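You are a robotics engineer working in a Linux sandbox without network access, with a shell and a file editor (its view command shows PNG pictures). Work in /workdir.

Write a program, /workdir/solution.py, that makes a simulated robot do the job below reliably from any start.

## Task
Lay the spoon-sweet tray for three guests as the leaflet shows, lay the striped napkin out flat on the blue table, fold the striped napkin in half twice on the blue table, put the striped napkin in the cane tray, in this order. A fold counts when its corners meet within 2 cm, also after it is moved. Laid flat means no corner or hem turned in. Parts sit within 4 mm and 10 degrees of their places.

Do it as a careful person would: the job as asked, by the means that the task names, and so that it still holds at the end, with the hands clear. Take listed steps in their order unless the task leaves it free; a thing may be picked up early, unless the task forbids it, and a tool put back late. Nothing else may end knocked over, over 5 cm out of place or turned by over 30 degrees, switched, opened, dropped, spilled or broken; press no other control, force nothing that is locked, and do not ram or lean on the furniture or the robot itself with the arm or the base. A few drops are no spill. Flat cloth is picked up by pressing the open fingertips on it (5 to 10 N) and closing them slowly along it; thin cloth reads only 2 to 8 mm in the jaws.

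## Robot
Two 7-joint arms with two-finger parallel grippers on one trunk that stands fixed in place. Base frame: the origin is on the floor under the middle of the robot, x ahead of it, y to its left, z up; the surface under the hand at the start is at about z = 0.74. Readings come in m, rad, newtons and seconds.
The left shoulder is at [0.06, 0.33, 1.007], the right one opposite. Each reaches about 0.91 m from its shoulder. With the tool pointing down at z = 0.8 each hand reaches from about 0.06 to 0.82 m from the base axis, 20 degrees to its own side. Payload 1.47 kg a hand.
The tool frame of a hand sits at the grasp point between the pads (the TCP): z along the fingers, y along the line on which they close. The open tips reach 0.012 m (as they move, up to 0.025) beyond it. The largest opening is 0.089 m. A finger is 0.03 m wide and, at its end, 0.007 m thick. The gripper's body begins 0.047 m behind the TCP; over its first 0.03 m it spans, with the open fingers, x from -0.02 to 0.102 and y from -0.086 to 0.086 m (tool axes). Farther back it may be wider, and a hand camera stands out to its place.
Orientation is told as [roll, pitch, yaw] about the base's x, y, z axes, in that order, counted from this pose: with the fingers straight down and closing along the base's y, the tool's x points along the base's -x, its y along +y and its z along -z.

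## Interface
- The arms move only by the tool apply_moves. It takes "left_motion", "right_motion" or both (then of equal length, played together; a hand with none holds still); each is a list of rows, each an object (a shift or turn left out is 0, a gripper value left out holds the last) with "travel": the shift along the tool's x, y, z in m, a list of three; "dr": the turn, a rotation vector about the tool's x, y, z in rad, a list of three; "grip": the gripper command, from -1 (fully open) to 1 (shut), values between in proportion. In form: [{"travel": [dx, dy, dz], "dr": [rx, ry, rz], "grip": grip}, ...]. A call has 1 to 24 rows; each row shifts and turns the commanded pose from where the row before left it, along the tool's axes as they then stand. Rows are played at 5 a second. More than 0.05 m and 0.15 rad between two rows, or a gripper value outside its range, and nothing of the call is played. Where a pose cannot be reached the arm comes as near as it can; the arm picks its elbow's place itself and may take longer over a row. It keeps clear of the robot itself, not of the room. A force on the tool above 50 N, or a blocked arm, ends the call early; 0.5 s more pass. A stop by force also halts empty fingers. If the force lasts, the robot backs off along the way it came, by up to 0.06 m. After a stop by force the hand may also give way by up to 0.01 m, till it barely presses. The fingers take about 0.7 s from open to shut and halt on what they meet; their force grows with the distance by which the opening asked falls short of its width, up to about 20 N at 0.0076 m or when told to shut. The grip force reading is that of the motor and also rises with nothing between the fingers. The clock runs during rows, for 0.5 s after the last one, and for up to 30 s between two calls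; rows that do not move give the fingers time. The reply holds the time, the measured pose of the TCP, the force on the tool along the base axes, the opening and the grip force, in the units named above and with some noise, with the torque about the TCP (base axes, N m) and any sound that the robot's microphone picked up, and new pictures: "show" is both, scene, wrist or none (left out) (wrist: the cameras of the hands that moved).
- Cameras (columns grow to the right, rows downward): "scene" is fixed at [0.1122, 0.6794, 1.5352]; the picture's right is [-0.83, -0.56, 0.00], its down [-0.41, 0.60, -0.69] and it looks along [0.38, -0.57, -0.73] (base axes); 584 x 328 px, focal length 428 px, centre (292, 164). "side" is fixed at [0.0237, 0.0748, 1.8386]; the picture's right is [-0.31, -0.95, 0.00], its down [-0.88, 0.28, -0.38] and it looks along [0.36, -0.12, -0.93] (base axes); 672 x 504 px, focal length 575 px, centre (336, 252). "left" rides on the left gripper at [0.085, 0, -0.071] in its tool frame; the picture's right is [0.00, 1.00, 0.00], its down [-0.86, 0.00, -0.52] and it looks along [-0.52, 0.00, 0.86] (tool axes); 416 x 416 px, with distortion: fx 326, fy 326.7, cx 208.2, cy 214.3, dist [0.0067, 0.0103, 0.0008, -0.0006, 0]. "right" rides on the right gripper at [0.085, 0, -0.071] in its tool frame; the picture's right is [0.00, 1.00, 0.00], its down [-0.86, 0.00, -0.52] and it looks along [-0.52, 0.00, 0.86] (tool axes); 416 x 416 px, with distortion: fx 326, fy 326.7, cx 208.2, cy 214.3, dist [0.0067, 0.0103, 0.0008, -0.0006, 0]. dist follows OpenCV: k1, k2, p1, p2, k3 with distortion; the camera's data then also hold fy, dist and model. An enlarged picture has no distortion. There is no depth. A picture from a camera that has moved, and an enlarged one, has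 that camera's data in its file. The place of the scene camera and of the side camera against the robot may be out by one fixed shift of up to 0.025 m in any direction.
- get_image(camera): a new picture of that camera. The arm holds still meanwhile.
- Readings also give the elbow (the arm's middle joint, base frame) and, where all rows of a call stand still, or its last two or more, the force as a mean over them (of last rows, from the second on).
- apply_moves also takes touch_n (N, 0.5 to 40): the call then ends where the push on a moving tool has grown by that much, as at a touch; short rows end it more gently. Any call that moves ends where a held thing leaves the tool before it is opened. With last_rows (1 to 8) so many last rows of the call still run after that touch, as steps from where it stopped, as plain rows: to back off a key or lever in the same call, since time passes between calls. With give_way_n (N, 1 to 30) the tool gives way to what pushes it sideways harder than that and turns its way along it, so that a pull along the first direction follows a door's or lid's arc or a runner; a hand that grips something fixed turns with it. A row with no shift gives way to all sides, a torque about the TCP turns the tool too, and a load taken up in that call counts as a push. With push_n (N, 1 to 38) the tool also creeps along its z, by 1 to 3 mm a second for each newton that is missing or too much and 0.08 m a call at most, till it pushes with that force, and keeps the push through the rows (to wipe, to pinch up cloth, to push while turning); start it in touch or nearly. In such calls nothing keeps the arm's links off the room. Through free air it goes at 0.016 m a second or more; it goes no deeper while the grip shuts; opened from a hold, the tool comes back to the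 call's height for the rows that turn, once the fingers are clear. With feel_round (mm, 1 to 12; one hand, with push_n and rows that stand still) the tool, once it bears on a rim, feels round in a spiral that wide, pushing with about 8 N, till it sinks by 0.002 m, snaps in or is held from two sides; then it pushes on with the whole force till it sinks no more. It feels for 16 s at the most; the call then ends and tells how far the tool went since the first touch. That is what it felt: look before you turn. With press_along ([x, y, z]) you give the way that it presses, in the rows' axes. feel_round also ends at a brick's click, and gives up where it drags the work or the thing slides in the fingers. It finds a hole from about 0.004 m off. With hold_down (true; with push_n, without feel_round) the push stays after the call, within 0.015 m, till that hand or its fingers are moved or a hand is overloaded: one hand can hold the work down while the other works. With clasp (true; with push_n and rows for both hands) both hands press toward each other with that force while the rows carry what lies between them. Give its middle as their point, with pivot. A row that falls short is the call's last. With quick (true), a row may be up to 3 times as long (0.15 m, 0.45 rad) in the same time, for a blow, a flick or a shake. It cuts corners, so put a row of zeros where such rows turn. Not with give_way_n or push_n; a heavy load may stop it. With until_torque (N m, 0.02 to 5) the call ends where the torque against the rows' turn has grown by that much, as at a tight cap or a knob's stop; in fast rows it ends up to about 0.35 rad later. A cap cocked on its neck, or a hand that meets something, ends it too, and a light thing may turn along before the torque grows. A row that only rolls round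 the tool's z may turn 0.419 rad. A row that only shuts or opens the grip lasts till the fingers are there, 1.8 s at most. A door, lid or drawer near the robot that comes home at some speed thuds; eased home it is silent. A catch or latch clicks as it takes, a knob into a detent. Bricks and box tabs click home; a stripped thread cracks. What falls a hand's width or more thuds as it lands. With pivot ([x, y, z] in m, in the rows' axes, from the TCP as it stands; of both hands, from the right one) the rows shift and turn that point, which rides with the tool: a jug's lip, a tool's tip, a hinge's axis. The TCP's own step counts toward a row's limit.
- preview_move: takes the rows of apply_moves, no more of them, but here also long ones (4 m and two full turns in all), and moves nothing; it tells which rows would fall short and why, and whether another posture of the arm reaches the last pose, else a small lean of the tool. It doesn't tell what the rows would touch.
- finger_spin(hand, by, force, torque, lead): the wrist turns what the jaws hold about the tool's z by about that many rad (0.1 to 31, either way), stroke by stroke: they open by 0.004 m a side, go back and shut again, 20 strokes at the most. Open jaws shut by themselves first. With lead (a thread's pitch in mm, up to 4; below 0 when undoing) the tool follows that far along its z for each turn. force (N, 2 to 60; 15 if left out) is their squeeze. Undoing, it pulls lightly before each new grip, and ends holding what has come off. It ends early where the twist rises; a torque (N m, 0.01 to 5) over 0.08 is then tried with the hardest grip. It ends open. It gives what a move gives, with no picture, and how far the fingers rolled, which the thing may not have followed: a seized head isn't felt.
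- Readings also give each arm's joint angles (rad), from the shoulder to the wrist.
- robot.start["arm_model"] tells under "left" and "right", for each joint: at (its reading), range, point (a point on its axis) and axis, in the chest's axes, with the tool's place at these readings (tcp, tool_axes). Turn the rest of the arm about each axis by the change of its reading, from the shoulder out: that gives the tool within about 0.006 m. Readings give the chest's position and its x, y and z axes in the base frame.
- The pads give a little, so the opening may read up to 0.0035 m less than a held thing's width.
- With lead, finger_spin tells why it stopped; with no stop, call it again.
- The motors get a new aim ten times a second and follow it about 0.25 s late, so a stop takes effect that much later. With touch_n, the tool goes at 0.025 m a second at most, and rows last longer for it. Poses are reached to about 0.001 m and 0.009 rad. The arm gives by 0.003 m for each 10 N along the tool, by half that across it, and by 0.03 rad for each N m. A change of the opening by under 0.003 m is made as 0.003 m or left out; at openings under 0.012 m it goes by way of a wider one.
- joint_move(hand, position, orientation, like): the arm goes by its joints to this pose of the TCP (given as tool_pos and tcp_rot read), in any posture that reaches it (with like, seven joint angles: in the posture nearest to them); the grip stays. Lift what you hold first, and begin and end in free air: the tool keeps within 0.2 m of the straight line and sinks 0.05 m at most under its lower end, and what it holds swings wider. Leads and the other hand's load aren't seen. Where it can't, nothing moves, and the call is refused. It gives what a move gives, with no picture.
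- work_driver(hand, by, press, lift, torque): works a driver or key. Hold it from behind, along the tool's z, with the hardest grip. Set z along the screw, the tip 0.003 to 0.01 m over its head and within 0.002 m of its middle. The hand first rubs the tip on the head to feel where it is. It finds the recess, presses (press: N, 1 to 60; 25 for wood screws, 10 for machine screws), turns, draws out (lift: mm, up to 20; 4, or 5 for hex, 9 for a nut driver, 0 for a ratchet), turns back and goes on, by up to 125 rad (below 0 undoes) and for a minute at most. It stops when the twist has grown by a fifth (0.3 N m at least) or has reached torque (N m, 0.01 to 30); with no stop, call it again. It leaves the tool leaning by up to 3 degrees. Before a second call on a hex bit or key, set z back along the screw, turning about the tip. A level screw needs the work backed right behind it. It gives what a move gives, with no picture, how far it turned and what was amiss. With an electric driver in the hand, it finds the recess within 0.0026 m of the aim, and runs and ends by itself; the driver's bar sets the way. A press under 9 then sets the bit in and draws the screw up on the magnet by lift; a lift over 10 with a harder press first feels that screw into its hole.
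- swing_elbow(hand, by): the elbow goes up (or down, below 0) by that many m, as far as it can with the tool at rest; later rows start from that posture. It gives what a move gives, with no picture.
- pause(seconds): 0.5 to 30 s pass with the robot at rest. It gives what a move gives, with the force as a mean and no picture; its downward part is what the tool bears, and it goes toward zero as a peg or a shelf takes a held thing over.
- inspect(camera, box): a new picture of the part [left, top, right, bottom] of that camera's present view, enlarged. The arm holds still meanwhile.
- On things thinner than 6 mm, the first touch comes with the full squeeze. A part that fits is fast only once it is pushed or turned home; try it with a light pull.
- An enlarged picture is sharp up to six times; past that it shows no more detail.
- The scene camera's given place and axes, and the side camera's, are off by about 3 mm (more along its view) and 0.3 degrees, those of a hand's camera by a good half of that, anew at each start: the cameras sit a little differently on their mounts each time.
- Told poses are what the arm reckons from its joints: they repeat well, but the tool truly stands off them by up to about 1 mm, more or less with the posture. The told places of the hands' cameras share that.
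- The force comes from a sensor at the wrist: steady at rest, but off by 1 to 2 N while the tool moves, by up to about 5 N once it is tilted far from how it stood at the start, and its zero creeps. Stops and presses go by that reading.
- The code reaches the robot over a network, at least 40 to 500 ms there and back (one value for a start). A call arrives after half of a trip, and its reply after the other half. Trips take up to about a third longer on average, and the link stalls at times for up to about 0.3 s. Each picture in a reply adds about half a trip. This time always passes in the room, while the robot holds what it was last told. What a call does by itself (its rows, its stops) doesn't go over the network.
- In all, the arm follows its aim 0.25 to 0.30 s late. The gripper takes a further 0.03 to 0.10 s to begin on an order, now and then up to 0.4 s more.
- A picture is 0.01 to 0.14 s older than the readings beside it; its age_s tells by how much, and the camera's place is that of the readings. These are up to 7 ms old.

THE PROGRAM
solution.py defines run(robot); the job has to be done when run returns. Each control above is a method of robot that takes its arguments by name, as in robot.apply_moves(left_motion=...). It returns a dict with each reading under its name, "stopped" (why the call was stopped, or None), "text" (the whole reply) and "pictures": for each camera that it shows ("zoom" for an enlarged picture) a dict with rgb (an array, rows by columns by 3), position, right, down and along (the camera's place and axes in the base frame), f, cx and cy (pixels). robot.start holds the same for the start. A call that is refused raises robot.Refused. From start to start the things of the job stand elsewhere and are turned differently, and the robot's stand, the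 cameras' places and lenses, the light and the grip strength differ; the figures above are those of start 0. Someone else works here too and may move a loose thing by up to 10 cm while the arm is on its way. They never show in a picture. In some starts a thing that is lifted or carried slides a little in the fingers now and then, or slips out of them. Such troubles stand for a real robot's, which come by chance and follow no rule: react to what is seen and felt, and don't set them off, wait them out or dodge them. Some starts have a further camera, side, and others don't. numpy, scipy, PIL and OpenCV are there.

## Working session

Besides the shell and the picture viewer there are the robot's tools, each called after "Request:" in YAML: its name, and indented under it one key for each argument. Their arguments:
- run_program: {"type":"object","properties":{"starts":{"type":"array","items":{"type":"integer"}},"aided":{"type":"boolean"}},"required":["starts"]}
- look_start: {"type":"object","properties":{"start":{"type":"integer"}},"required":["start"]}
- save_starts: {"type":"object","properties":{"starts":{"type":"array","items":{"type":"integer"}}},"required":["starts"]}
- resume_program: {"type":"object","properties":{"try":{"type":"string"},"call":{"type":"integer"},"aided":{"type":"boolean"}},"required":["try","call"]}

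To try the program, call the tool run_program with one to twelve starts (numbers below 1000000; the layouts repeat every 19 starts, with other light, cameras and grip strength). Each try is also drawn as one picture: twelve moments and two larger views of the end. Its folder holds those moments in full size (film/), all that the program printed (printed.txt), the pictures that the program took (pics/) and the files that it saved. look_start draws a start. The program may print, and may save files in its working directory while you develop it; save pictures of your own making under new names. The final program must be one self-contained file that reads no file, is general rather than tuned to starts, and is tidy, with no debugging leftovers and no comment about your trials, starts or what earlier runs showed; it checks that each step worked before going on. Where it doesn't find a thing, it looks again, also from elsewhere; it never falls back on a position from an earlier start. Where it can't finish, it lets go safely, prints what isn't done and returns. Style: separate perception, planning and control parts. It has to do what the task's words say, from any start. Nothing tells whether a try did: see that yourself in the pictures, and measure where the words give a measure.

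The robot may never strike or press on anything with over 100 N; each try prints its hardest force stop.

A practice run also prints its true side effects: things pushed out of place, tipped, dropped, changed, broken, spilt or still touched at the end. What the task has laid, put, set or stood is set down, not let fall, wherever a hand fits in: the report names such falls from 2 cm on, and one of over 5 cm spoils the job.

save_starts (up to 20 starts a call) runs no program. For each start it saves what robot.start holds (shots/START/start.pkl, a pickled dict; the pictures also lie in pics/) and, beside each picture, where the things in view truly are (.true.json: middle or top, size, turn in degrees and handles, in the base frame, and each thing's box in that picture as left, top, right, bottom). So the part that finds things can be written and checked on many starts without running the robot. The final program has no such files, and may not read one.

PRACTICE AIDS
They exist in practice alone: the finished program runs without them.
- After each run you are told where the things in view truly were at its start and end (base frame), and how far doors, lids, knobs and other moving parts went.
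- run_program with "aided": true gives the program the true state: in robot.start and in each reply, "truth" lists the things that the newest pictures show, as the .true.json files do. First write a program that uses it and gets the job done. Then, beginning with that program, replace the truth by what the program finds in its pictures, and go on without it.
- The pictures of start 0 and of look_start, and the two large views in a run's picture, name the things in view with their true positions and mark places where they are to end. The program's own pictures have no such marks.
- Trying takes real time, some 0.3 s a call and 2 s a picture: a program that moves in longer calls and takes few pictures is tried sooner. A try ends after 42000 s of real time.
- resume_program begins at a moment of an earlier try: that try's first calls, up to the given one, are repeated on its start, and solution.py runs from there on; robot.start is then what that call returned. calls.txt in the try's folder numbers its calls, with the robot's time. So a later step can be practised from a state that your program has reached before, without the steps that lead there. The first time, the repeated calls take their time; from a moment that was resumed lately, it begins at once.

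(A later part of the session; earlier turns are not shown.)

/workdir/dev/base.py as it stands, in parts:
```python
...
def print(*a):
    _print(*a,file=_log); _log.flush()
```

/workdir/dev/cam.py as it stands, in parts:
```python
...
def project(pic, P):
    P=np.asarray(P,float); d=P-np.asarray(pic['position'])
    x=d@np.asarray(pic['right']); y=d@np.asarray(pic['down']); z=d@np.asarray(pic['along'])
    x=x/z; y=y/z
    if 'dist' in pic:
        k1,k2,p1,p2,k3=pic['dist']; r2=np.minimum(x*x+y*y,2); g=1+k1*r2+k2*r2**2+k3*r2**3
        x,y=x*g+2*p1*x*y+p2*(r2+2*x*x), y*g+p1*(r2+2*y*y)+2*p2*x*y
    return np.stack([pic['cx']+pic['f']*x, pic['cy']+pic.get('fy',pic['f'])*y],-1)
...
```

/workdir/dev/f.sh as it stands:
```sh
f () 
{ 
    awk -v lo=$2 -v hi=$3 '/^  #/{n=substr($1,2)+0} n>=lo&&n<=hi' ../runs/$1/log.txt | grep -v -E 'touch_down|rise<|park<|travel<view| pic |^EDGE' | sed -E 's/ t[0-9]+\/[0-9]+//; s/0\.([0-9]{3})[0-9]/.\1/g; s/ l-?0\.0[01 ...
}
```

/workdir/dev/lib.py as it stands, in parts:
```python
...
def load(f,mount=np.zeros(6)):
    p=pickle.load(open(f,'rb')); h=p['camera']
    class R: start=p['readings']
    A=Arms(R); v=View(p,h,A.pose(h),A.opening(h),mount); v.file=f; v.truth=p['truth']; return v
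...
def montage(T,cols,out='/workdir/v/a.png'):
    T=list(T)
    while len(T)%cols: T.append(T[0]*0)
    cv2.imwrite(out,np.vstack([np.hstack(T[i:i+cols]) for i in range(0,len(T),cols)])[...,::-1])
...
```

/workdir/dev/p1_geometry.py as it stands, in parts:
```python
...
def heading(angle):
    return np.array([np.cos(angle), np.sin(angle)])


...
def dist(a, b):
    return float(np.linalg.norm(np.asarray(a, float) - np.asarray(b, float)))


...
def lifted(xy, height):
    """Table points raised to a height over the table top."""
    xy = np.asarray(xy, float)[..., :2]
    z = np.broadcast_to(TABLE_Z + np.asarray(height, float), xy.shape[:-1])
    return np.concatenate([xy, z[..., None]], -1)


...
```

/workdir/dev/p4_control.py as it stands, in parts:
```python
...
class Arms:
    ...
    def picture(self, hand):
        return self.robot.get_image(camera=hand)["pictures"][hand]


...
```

```bash
cd /workdir/dev; grep -h -E '^SNAP shut1' ../runs/072*/log.txt; cat t83.py; cat raw.py
```

```text
SNAP shut1 705 -203  151   30|-197  154   28|  27    1   26|  13    1   27 E274 w2.1
SNAP shut1 433   17   -2   29|  -8   -8   19|-202  152   26|-195  157   27 E268 w1.9
SNAP shut1 581 -202  154   28|-188  152   22|  19    2   26|  17    1   29 E269 w1.9
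SNAP shut1 429 -202  150   28|  22    1   27|  21    1   26|-199  147   30 E268 w2.4
SNAP shut1 449   29   -0   23|   1    0   19|-202  151   30|-196  147   29 E276 w2.5
SNAP shut1 555   25    0   26|   6    1   16|-198  150   30|-195  151   25 E269 w2.4
SNAP shut1 506 -201  152   26|  17    2   27|  16    1   28|-196  151   27 E265 w2.4
SNAP shut1 615   14   -1   30|  -4    3   13|-204  153   26|-195  150   28 E267 w2.5
SNAP shut1 517 -185  151   24|  32    1   24|  28    2   -2|-190  143   29 E264 w2.9
SNAP shut1 531   17    8   30|  18    1   26|-202  150   30|-199  149   28 E266 w2.3
# top views by number, with true corners (digits) and the next pinch places: t83.py cols size RUN:n,n,.. ...
from lib import *
import re
cols,size=int(sys.argv[1]),int(sys.argv[2]); T=[]
for a in sys.argv[3:]:
    d,ns=a.split(':'); d=glob.glob('/workdir/runs/'+d)[0]; L=open(d+'/log.txt').read().split('\n')
    for n in map(int,ns.split(',')):
        v=load(f'{d}/c{n:03d}.pkl'); t=[t for t in v.truth or [] if t['name']=='striped napkin']
        ray=v.axes[:,2]; c=(v.eye+ray*(0.74-v.eye[2])/ray[2])[:2]
        g=Grid.around(c,0.3,0.004); col,seen=v.sample(lifted(g.xy,0.001)); red=(col@REDNESS>0.9)&seen; c=np.median(g.xy[red],0)
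        H=0.2; S,U=np.meshgrid(np.linspace(H,-H,size),np.linspace(H,-H,size)); P=np.stack([c[0]+U,c[1]+S],-1)
        im=cv2.remap(v.picture['rgb'],v.project(lifted(P,0.001)).astype(np.float32),None,cv2.INTER_CUBIC)
        px=lambda p:(int((H-(p[1]-c[1]))/2/H*size),int((H-(p[0]-c[0]))/2/H*size))
        if t:
            for k,p in enumerate(t[0]['own_corners']): cv2.circle(im,px(p),2,(0,0,255),-1); cv2.putText(im,str(k),px(p),0,0.45,(0,0,0),1)
        i=[k for k,l in enumerate(L) if l.startswith('  #%d '%n)][0]; seen={}
        for l in L[i+2:i+40]:
            if 'look<view' in l: break
            m=re.search(r'touch_down<\S*(pinch_up|wipe)\S* ([LR]) P\((\S+) (\S+) h\S+ y(\S+)',l)
            if m: seen[m[2]]=np.array([float(m[3]),float(m[4])]),float(m[5])
        for p,y in seen.values(): cv2.line(im,px(p+0.02*heading(y+np.pi/2)),px(p-0.02*heading(y+np.pi/2)),(0,255,0),2)
        cv2.putText(im,'%s #%d'%(d[-3:],n),(3,12),0,0.4,(255,255,0),1); T.append(im)
montage(T,cols)
# raw.py cols size 'run*:nameregex' ... : raw SNAP pictures
import sys,re,glob,pickle,cv2,numpy as np
cols,size=int(sys.argv[1]),int(sys.argv[2]); T=[]
for a in sys.argv[3:]:
    pat,names=a.split(':')
    for d in sorted(glob.glob(f'/workdir/runs/{pat}')):
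        L=[('',n) for n in names.split(',')] if names[0].isdigit() else [l.split()[1:3] for l in open(d+'/log.txt') if l.startswith('SNAP') and re.fullmatch(names,l.split()[1])]
        for nm,n in L:
            o=cv2.resize(pickle.load(open(f'{d}/c{int(n):03d}.pkl','rb'))['rgb'],(size,size),interpolation=cv2.INTER_AREA); cv2.putText(o,d.split('/')[-1][:12]+' '+nm+' #'+n,(3,13),0,0.42,(255,255,0),1); T.append(o)
while len(T)%cols: T.append(T[0]*0)
cv2.imwrite('/workdir/v/a.png',np.vstack([np.hstack(T[i:i+cols]) for i in range(0,len(T),cols)])[...,::-1])
```

```bash
cd /workdir/dev; cat > t92.py <<'EOF'
# rectified crops round the napkin: t92.py cols size half RUN:n,n ... (centre = napkin centre, or the mean of corners if E small and half<0.06)
from lib import *
cols,size,H=int(sys.argv[1]),int(sys.argv[2]),float(sys.argv[3]); T=[]
for a in sys.argv[4:]:
    d,ns=a.split(':'); d=glob.glob('/workdir/runs/'+d)[0]
    for n in map(int,ns.split(',')):
        v=load(f'{d}/c{n:03d}.pkl'); t=[t for t in v.truth or [] if t['name']=='striped napkin'][0]; C=np.array(t['own_corners'])
        c=np.array(t['centre'][:2]) if H>0.06 else C[np.argsort(C[:,:2]@heading(0.9))[:2],:2].mean(0)
        S,U=np.meshgrid(np.linspace(H,-H,size),np.linspace(H,-H,size)); P=np.stack([c[0]+U,c[1]+S],-1)
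        im=cv2.remap(v.picture['rgb'],v.project(lifted(P,0.003)).astype(np.float32),None,cv2.INTER_CUBIC)
        px=lambda p:(int((H-(p[1]-c[1]))/2/H*size),int((H-(p[0]-c[0]))/2/H*size))
        for k,p in enumerate(C): cv2.circle(im,px(p),1,(0,0,255),-1)
        cv2.putText(im,'%s #%d'%(d[-3:],n),(3,12),0,0.4,(255,255,0),1); T.append(im)
montage(T,cols)
EOF
OMP_NUM_THREADS=1 python3 t92.py 3 420 0.16 '072*321:409,433' '072*326:578,600' '072*328:477,501' 2>&1 | tail -3; for s in 321 326 328; do grep -B3 '^FOLD' <(grep -E '^(SNAP view|FOLD)' ../runs/072_start$s/log.txt) | tail -2; done
```

```text
    p=pickle.load(open(f,'rb')); h=p['camera']
                  ~~~~^^^^^^^^
FileNotFoundError: [Errno 2] No such file or directory: '/workdir/runs/072_start321/c409.pkl'
SNAP view 408 share 1.01 box [275 282] d 6 T 0.96 [264, 271, 264, 275, 390, 370] z [1 1 1 1]
FOLD Line(0.438 -0.245 y0.45 s0.259 h0.170) Line(0.472 -0.240 y0.00 s0.256 h0.008) 0.0074
SNAP view 576 share 1.00 box [279 280] d 5 T 0.95 [257, 260, 269, 270, 389, 358] z [4 3 2 2]
FOLD Line(0.502 -0.092 y0.11 s0.255 h0.171) Line(0.517 -0.170 y0.00 s0.252 h0.008) 0.0106
SNAP view 476 share 1.05 box [277 284] d 4 T 0.99 [271, 274, 275, 268, 384, 385] z [8 1 1 1]
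FOLD Line(0.458 -0.242 y0.56 s0.262 h0.173) Line(0.478 -0.240 y0.00 s0.259 h0.008) 0.0042
```

```bash
cd /workdir/dev; OMP_NUM_THREADS=1 python3 t92.py 3 480 0.19 '072*321:408' '072*326:576' '072*328:476' '072*321:433' '072*326:600' '072*328:501' 2>&1 | tail -3
```

```text
(no output)
```

View /workdir/v/a.png

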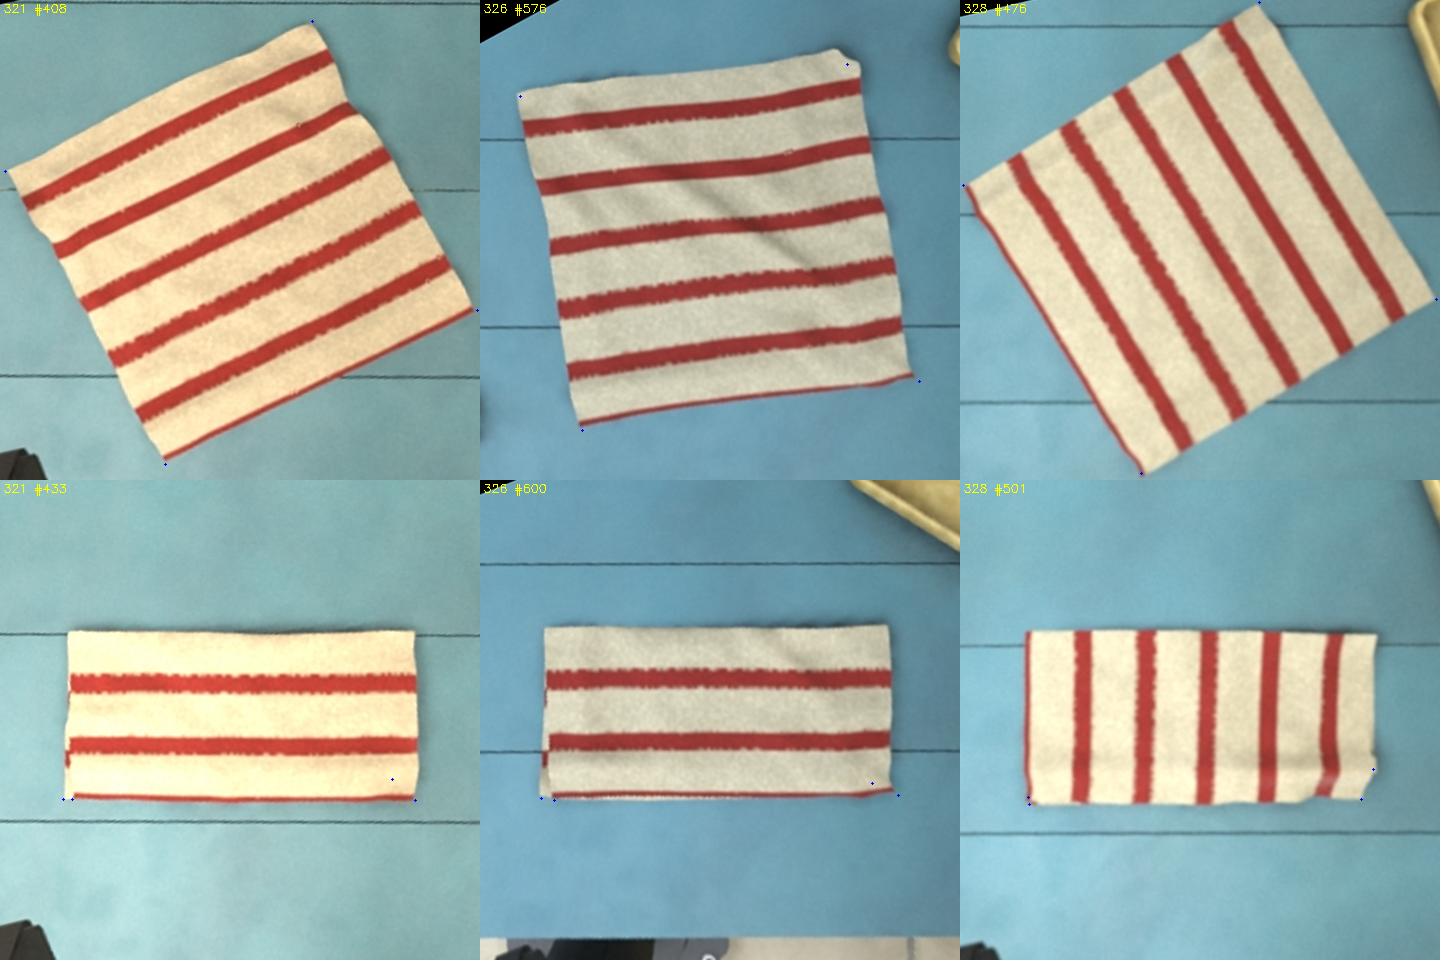

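```bash
cd /workdir/dev; awk '/^  #/{n=$1; next} {print n, $0}' ../runs/072_start337/log.txt | grep -v -E ' PLAN | survey' | sed -E 's/0\.([0-9]{3})[0-9]/.\1/g; s/ +/ /g' | awk '/DOWN/{printf "%s ", $NF; next} {print}' | head -70 | cut -c1-330
```

```text
#29 refresh serving tray [.488 .222] [-.000 .002] .005 1.0
#31 refresh serving tray [.488 .221] [ 0. -.000] -.003 .704
#33 refresh serving tray [.489 .219] [ .001 -.002] .001 .798
#35 refresh serving tray [.492 .220] [.002 .001] -.000 0.725
#37 refresh serving tray [.491 .220] [-.000 -.000] .002 .978
#37 mount left [-2.0817 0.335 1.8801 2.6858 -.354 .642] .977
#39 refresh jar [.352 .046] [.002 .001] 0.0 .843
#46 align [ .117 -.333] 1.0
.008 #56 refresh jar [.540 .128] [.000 .001] 0.0 .937
#56 SEATED jar [0.47 1.1245] True
#58 refresh glass [.333 .265] [.002 .000] 0.0 .782
#58 refresh dish [.293 .363] [.001 .002] 0.0 1.0
#58 refresh dish [.255 .277] [.001 .002] 0.0 1.0
#68 align [-.118 -.016] 1.0
.008 #75 refresh glass [.530 .201] [ .001 -0. ] 0.0 .921
#75 SEATED glass [ 1.099 -.006] True
#77 refresh glass [.385 .422] [.001 .002] 0.0 .859
#77 refresh dish [.293 .363] [.000 0. ] 0.0 1.0
#87 SETBACK the jaws missed it
#89 refresh glass [.438 .406] [ .053 -.016] 0.0 0.75
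#91 refresh glass [.438 .406] [-.000 .000] 0.0 .843
#99 align [.063 .284] 1.0
.015 .015 .015 .015 .015 #130 align [ 0.013 -.067] 1.0
.015 0.015 .015 .014 .015 .014 .015 .014 0.015 .014 .014 .014 .014 .014 .013 .014 .014 .014 .013 .014 .013 .013 #277 SETBACK it does not go in
#279 refresh glass [.428 0.406 ] [.000 .000] 0.0 .843
#279 refresh dish [.293 .363] [.000 .000] 0.0 .937
#285 align [1.0947 .233] 1.0
.015 .015 .015 .007 #313 refresh glass [.520 .266] [.000 .000] 0.0 .937
#313 SEATED glass [.460 .374] True
#315 refresh glass [.479 .513] [.000 .000] 0.0 .859
#376 STRAY [('glass', array([.563, .168]), np.float64(0.0), np.float64(0.17), np.float64(0.44)), ('fallen glass', array([.604, .533]), np.float64(2.44), np.float32(0.23), 0.8)]
#376 SETBACK it slipped in the fingers
#376 RIGHT left [.593 .530] -1.14
#378 refresh fallen glass [.595 .536] [-0.009 0.003] 0.0 0.8
#405 WIDTHS [43.3 45.6]
#407 ASLANT True 0.046
#414 refresh glass [.607 .507] [ 0.007 -.007] 0.0 .843
#424 align [ 1.1786 -.079] 1.0
.015 .015 .015 .015 .015 #448 align [-.162 .046] 1.0
.015 .015 .015 .015 .015 .015 .015 0.015 .015 .014 .014 .015 .014 .011 #522 refresh glass [.510 .321] [-.000 -.009] 0.0 .656
#522 SEATED glass [-.636 -9.1701] True
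#522 SETBACK it does not sit in it
#524 refresh glass [.510 .321] [.000 .000] 0.0 .578
#534 align [-.060 .023] 1.0
.011 #544 refresh glass [.509 .325] [-.001 -.004] 0.0 0.625
#544 SEATED glass [-1.6711 -4.8806] True
#544 SETBACK it does not sit in it
#546 refresh glass [.509 .325] [ .000 -.000] 0.0 .562
#556 align [-1.9874 -.419] 1.0
0.009 #566 refresh glass [0.508 0.325] [-.001 -0.005 ] 0.0 .640
#566 SEATED glass [-1.1088 -5.0252] True
#566 SETBACK it does not sit in it
#568 refresh glass [0.508 .325] [0. .000] 0.0 .718
#577 align [-2.6063 -.121] 1.0
.009 #586 refresh glass [.508 .321] [ .002 -.008] 0.0 .109
#586 SEATED glass [0. 0.] False
#588 refresh dish [.255 .277] [.001 .000] 0.0 1.0
#588 refresh dish [.293 .363] [0.001 .000] 0.0 1.0
#595 align [ 2.7212 -1.2432] 1.0
.023 .023 .023 .023 .023 .022 0.023 .023 0.024 .021 .033 #687 STRAY [('dish', array([.459, .191]), np.float64(0.0), np.float64(0.37), np.float64(0.81))]
#687 SETBACK it slipped in the fingers
#689 refresh dish [.460 .191] [ .000 -.000] 0.0 .406
#739 STRAY [('dish', array([.459, .191]), np.float64(0.0), np.float64(0.39), np.float64(0.81))]
#739 SETBACK it is not where it was
#741 refresh dish [.460 .191] [ .000 -.000] 0.0 .437
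#792 STRAY [('dish', array([.459, .191]), np.float64(0.0), np.float64(0.38), np.float64(0.84))]
#792 SETBACK it is not where it was
#794 refresh dish [.459 .191] [ .000 -.000] 0.0 0.5
#803 align [1.2118 .035] 1.0
0.012 0.012 .011 0.012 .011 .011 .011 .011 .012 .011 .011 0.015 .011 #929 STRAY [('dish', array([.459, .192]), np.float64(0.0), np.float64(0.41), np.float64(0.83))]
```

```bash
cd /workdir/dev; awk '/^  #/{n=$1; next} {print n, $0}' ../runs/072_start319/log.txt | grep -v -E ' PLAN | survey' | sed -E 's/0\.([0-9]{3})[0-9]/.\1/g; s/ +/ /g' | awk '/DOWN/{printf "%s ", $NF; next} /TRAY DONE/{exit} {print}' | grep -v -E 'CHECK (jar|dish)' | head -70 | cut -c1-330
```

```text
#30 refresh serving tray [.662 .057] [ .002 -.001] -.001 .991
#32 refresh serving tray [.662 .056] [-.000 -.001] .005 .437
#34 refresh serving tray [.661 .058] [-.000 .001] -.003 .653
#36 refresh serving tray [.659 .057] [-.001 -.001] .005 0.556
#38 refresh serving tray [.659 .056] [-.000 -0.001 ] -.000 .985
#38 mount left [ 1.4678 -.172 -2.9589 -0.248 -.191 -.718] .958
#40 refresh jar [.620 .305] [ .000 -.000] 0.0 1.0
#50 align [-.273 0.177 ] 1.0
.010 #60 refresh jar [ .692 -.042] [.000 .001] 0.0 .937
#60 SEATED jar [.527 1.435 ] True
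#62 refresh glass [.486 .209] [ .000 -.001] 0.0 .890
#70 align [.027 .650] 1.0
.015 .015 0.015 .015 .015 #95 align [ .008 -.064] 1.0
.015 0.015 .014 0.015 .014 .014 .014 .014 .014 .014 .014 .014 .014 .014 .014 .014 .014 .014 .014 .014 .014 .014 #241 SETBACK it does not go in
#243 refresh glass [.479 .200] [ .000 -.000] 0.0 .796
#252 SETBACK the jaws missed it
#254 refresh glass [0.475 .209] [-.004 .008] 0.0 0.125
#280 SETBACK it is not where it was
#282 refresh glass [0.509 .114] [.000 .001] 0.0 .906
#282 refresh dish [0.486 .046] [.000 .001] 0.0 1.0
#292 align [.332 1.1715] 1.0
.008 #298 refresh glass [.695 .032] [.000 .000] 0.0 1.0
#298 SEATED glass [.073 .890] True
#300 refresh glass [.808 .349] [.000 .000] 0.0 .906
#310 align [-.349 .421] .703
.015 .015 .015 .015 .015 #332 align [.156 .025] .546
#334 refresh serving tray [.660 .058] [.000 0. ] -.000 .977
#336 align [ .095 -.030] 0.625
#338 refresh serving tray [0.661 .058] [ .000 -.000] -.001 .994
#340 align [.160 .300] .781
.014 .015 0.015 .014 .014 .015 .014 .014 .014 .014 .014 .014 .014 .014 .014 .014 .014 .014 .013 .014 .013 .014 #483 SETBACK it does not go in
#485 refresh glass [.798 .348] [.000 .000] 0.0 .953
#491 align [.248 .980] 1.0
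.015 .015 .015 .015 .015 #520 align [0.062 0.022] 1.0
.012 .011 0.012 .011 #535 refresh glass [.696 .085] [-.001 -.011] 0.0 .765
#535 SEATED glass [ -1.3518 -11.0596] True
#535 SETBACK it does not sit in it
#537 refresh glass [.696 .086] [.000 .000] 0.0 .640
#547 align [-.062 -.474] 1.0
0.011 #557 refresh glass [.695 .090] [-.002 -.005] 0.0 .656
#557 SEATED glass [-2.0839 -5.7026] True
#557 SETBACK it does not sit in it
#559 refresh glass [.696 0.091 ] [.000 .000] 0.0 0.625
#567 align [-.784 .193] 1.0
.009 #573 refresh glass [.699 .087] [ .002 -0.009 ] 0.0 0.625
#573 SEATED glass [ 2.5164 -9.0051] True
#573 SETBACK it does not sit in it
#575 refresh glass [.700 .088] [.000 .000] 0.0 .609
#585 align [-.050 -.185] 1.0
.012 .012 .012 .011 .012 #616 align [0.014 .188] 1.0
.012 .012 0.012 .011 .012 0.012 .011 .012 .012 .012 .012 .011 .011 .012 .011 .011 .012 0.012 .010 #716 refresh glass [.692 .088] [-.004 -.008] 0.0 .156
#716 SEATED glass [0. 0.] False
#718 refresh glass [.537 .436] [-0. .000] 0.0 .859
#718 refresh dish [0.541 .336] [-.000 .000] 0.0 1.0
#728 align [-.620 -.100] 1.0
.015 .015 .007 #744 refresh glass [.698 .162] [-.000 .001] 0.0 1.0
#744 SEATED glass [-.427 1.0801] True
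#746 refresh dish [0.486 .045] [.000 0.001 ] 0.0 1.0
#753 align [ 1.1947 -.588] 1.0
.008 #760 refresh dish [.626 .035] [.001 .001] 0.0 1.0
#760 SEATED dish [1.6177 1.4841] True
#762 refresh dish [.540 .336] [-.000 .000] 0.0 1.0
#772 align [-.597 .235] 1.0
.007 #778 refresh dish [.628 .100] [.001 .001] 0.0 1.0
#778 SEATED dish [1.1371 1.6115] True
#780 refresh dish [.388 0.224 ] [-.000 .000] 0.0 1.0
#786 align [-.452 -.098] 1.0
.015 .014 .008 #803 refresh dish [.628 .165] [-0.001 .001] 0.0 1.0
#803 SEATED dish [-.974 1.4523] True
#805 refresh serving tray [.659 .057] [.000 0. ] .003 1.0
```

```bash
cd /workdir/dev; . f.sh; f 072_start319 60 100 | cut -c1-170; cat > t93.py <<'EOF'
from lib import *
d=glob.glob('/workdir/runs/'+sys.argv[1])[0]
for n in map(int,sys.argv[2].split(',')):
    v=load(f'{d}/c{n:03d}.pkl'); r=v.picture['readings']; h=v.picture['camera']; p=np.array(r[h+'_tool_pos'])
    print(n,h,p,r[h+'_width'],[(t['name'][-5:],t['centre'],t['yaw'],t.get('tilt')) for t in v.truth if 'centre' in t and (dist(t['centre'][:2],p[:2])<0.04 or t['name']=='serving tray')])
EOF
OMP_NUM_THREADS=1 python3 t93.py '072*319' 62,70,95,243,282,292,300,310,332,491,520,535
```

```text
   refresh jar [ .692 -.042] [.000 .001] 0.0 .937
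SEATED jar [.527 1.435 ] True
PLAN glass Transfer(hand='left', tilt=-0.2, pick=P(.485 .210 h.069 y3.84 l0.15,0.13), place=P(.695 .031 h.077 y8.51 l0.12,-0.16), cost=np.float64(2.189510094550412))
  #61 travel<hover_over<pick L P(.486 .210 h.165 y3.83 l0.15,0.13) F[-0.2,-0.2,0.0] w.063 g0
   refresh glass [.486 .209] [ .000 -.001] 0.0 .890
  #63 pick<seat_part<persist L P(.486 .209 h.104 y3.85 l0.16,0.13) F[0.1,0.0,0.2] w.063 g0
  #64 pick<seat_part<persist L P(.485 .209 h.069 y3.84 l0.15,0.13) F[-0.1,-0.1,0.3] w.063 g0
  #65 settle<pick<seat_part L P(.486 .208 h.069 y3.84 l0.15,0.12) F[-0.1,0.2,0.1] w.063 g0
  #66 settle<pick<seat_part L P(.486 .209 h.069 y3.84 l0.15,0.13) F[-0.1,0.2,0.1] w.063 g0
  #67 set_opening<pick<seat_part L P(.486 .209 h.069 y3.84 l0.15,0.12) F[-0.2,0.4,0.2] w.046 g20
  #68 put<seat_part<persist L P(.485 .209 h.114 y3.84 l0.15,0.12) F[0.0,0.2,-1.0] w.046 g20
  #69 travel<aim<put L P(.695 .031 h.144 y2.23 l0.12,-0.16) F[0.1,0.5,-0.8] w.046 g20
   align [.027 .650] 1.0
  #71 probe<put<seat_part L P(.695 .031 h.098 y2.23 l0.12,-0.15) F[0.0,0.6,-0.6] w.046 g20
  #72 probe<put<seat_part L P(.695 .031 h.085 y2.23 l0.12,-0.15) F[0.2,0.2,0.6] w.046 g20 touch
DOWN glass 0 [0. 0.] 0.0 .015
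  #73 put<seat_part<persist L P(.694 .032 h.096 y2.23 l0.12,-0.15) F[-0.1,0.3,-0.8] w.046 g20
  #74 probe<put<seat_part L P(.696 .032 h.097 y2.23 l0.12,-0.16) F[-0.5,0.1,-0.5] w.046 g20
  #75 probe<put<seat_part L P(.696 .032 h.084 y2.23 l0.12,-0.16) F[-0.1,0.2,0.3] w.046 g21 touch
DOWN glass 1 [ 0.  -1.6] 0.0 .015
  #76 put<seat_part<persist L P(.696 .032 h.096 y2.23 l0.12,-0.16) F[0.1,0.3,-0.5] w.046 g20
  #77 probe<put<seat_part L P(.695 .030 h.097 y2.23 l0.12,-0.16) F[0.0,0.1,-0.6] w.046 g20
  #78 settle<probe<put L P(.692 .031 h.097 y2.23 l0.12,-0.16) F[0.1,0.3,-0.7] w.046 g20
  #79 settle<probe<put L P(.694 .030 h.096 y2.23 l0.12,-0.16) F[0.2,0.3,-0.8] w.046 g20
  #80 settle<probe<put L P(.693 .031 h.097 y2.23 l0.12,-0.16) F[0.0,0.3,-0.7] w.046 g20
  #81 settle<probe<put L P(.694 .030 h.096 y2.23 l0.12,-0.16) F[0.2,0.2,-0.8] w.046 g20
  #82 probe<put<seat_part L P(.693 .030 h.084 y2.23 l0.12,-0.16) F[0.4,0.0,0.6] w.046 g20 touch
DOWN glass 2 [0.  1.6] 0.0 0.015
  #83 put<seat_part<persist L P(.693 .030 h.096 y2.23 l0.12,-0.16) F[0.1,0.2,-0.8] w.046 g20
  #84 probe<put<seat_part L P(.696 .030 h.096 y2.22 l0.12,-0.15) F[-0.1,0.0,-0.3] w.046 g20
  #85 settle<probe<put L P(.696 .030 h.096 y2.22 l0.12,-0.15) F[-0.2,0.4,-0.7] w.046 g19
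  #86 settle<probe<put L P(.695 .029 h.096 y2.22 l0.12,-0.15) F[0.1,0.4,-0.7] w.046 g20
  #87 settle<probe<put L P(.696 .030 h.096 y2.22 l0.12,-0.15) F[-0.4,0.1,-0.8] w.046 g20
  #88 probe<put<seat_part L P(.696 .030 h.085 y2.22 l0.12,-0.15) F[-0.2,0.2,0.8] w.046 g20 touch
DOWN glass 3 [-1.5  0. ] 0.0 .015
  #89 put<seat_part<persist L P(.696 .030 h.097 y2.22 l0.12,-0.15) F[-0.2,0.0,-0.6] w.046 g20
  #90 probe<put<seat_part L P(.694 .032 h.097 y2.23 l0.12,-0.16) F[-0.1,0.1,-0.4] w.046 g20
  #91 settle<probe<put L P(.694 .033 h.096 y2.23 l0.12,-0.16) F[-0.1,0.1,-0.7] w.046 g20
  #92 probe<put<seat_part L P(.694 .033 h.084 y2.23 l0.12,-0.16) F[0.3,-0.1,0.3] w.046 g20 touch
DOWN glass 4 [1.5 0. ] 0.0 .015
  #93 put<seat_part<persist L P(.694 .034 h.096 y2.23 l0.12,-0.16) F[-0.1,0.0,-0.7] w.046 g20
  #94 travel<aim<put L P(.695 .031 h.145 y2.23 l0.12,-0.16) F[-0.1,0.2,-0.6] w.046 g20
   align [ .008 -.064] 1.0
  #96 probe<put<seat_part L P(.695 .031 h.096 y2.22 l0.13,-0.16) F[0.1,0.5,0.1] w.046 g20
  #97 settle<probe<put L P(.695 .031 h.096 y2.22 l0.13,-0.16) F[-0.1,0.3,-0.5] w.046 g20
  #98 probe<put<seat_part L P(.694 .031 h.084 y2.22 l0.13,-0.16) F[0.3,-0.1,0.5] w.046 g20 touch
DOWN glass 5 [0. 0.] 0.0 .015
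  #99 put<seat_part<persist L P(.694 .032 h.096 y2.22 l0.13,-0.16) F[-0.2,0.3,-0.8] w.046 g20
  #100 probe<put<seat_part L P(.696 .032 h.096 y2.22 l0.12,-0.16) F[-0.1,0.4,-0.5] w.046 g20
62 left [0.4864 0.2109 0.905 ] 0.0633 [(' tray', [0.658, 0.056, 0.761], -92.0, 0), ('glass', [0.484, 0.209, 0.778], -150.0, 0)]
70 left [0.6955 0.0313 0.8847] 0.0468 [(' tray', [0.658, 0.056, 0.761], -92.0, 0), ('glass', [0.695, 0.032, 0.853], 118.0, 1)]
95 left [0.6955 0.0313 0.8858] 0.0468 [(' tray', [0.658, 0.056, 0.761], -92.0, 0), ('glass', [0.694, 0.033, 0.854], 118.0, 1)]
243 left [0.4792 0.202  0.9045] 0.0641 [(' tray', [0.658, 0.056, 0.761], -92.0, 0), ('glass', [0.478, 0.201, 0.778], -147.0, 0)]
282 left [0.5078 0.1143 0.9038] 0.0636 [(' tray', [0.658, 0.056, 0.761], -92.0, 0), ('glass', [0.507, 0.113, 0.778], -100.0, 0)]
292 left [0.6954 0.0295 0.886 ] 0.0465 [(' tray', [0.658, 0.056, 0.761], -92.0, 0), ('glass', [0.694, 0.029, 0.854], -83.0, 1)]
300 left [0.8082 0.3489 0.8983] 0.0633 [(' tray', [0.658, 0.056, 0.761], -92.0, 0), ('glass', [0.807, 0.348, 0.778], -80.0, 0)]
310 left [0.6984 0.0981 0.88  ] 0.0465 [(' tray', [0.658, 0.056, 0.761], -92.0, 0), ('glass', [0.698, 0.099, 0.855], -153.0, 0)]
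332 left [0.6974 0.0963 0.8791] 0.0465 [(' tray', [0.658, 0.056, 0.761], -92.0, 0), ('glass', [0.696, 0.098, 0.854], -153.0, 2)]
491 left [0.6986 0.0948 0.8862] 0.0451 [(' tray', [0.658, 0.056, 0.761], -92.0, 0), ('glass', [0.697, 0.095, 0.854], -137.0, 1)]
520 left [0.6983 0.096  0.8865] 0.0451 [(' tray', [0.658, 0.056, 0.761], -92.0, 0), ('glass', [0.697, 0.098, 0.855], -138.0, 1)]
535 left [0.6982 0.0956 0.9156] 0.0557 [(' tray', [0.658, 0.056, 0.761], -92.0, 0), ('glass', [0.695, 0.091, 0.789], -146.0, 12)]
```

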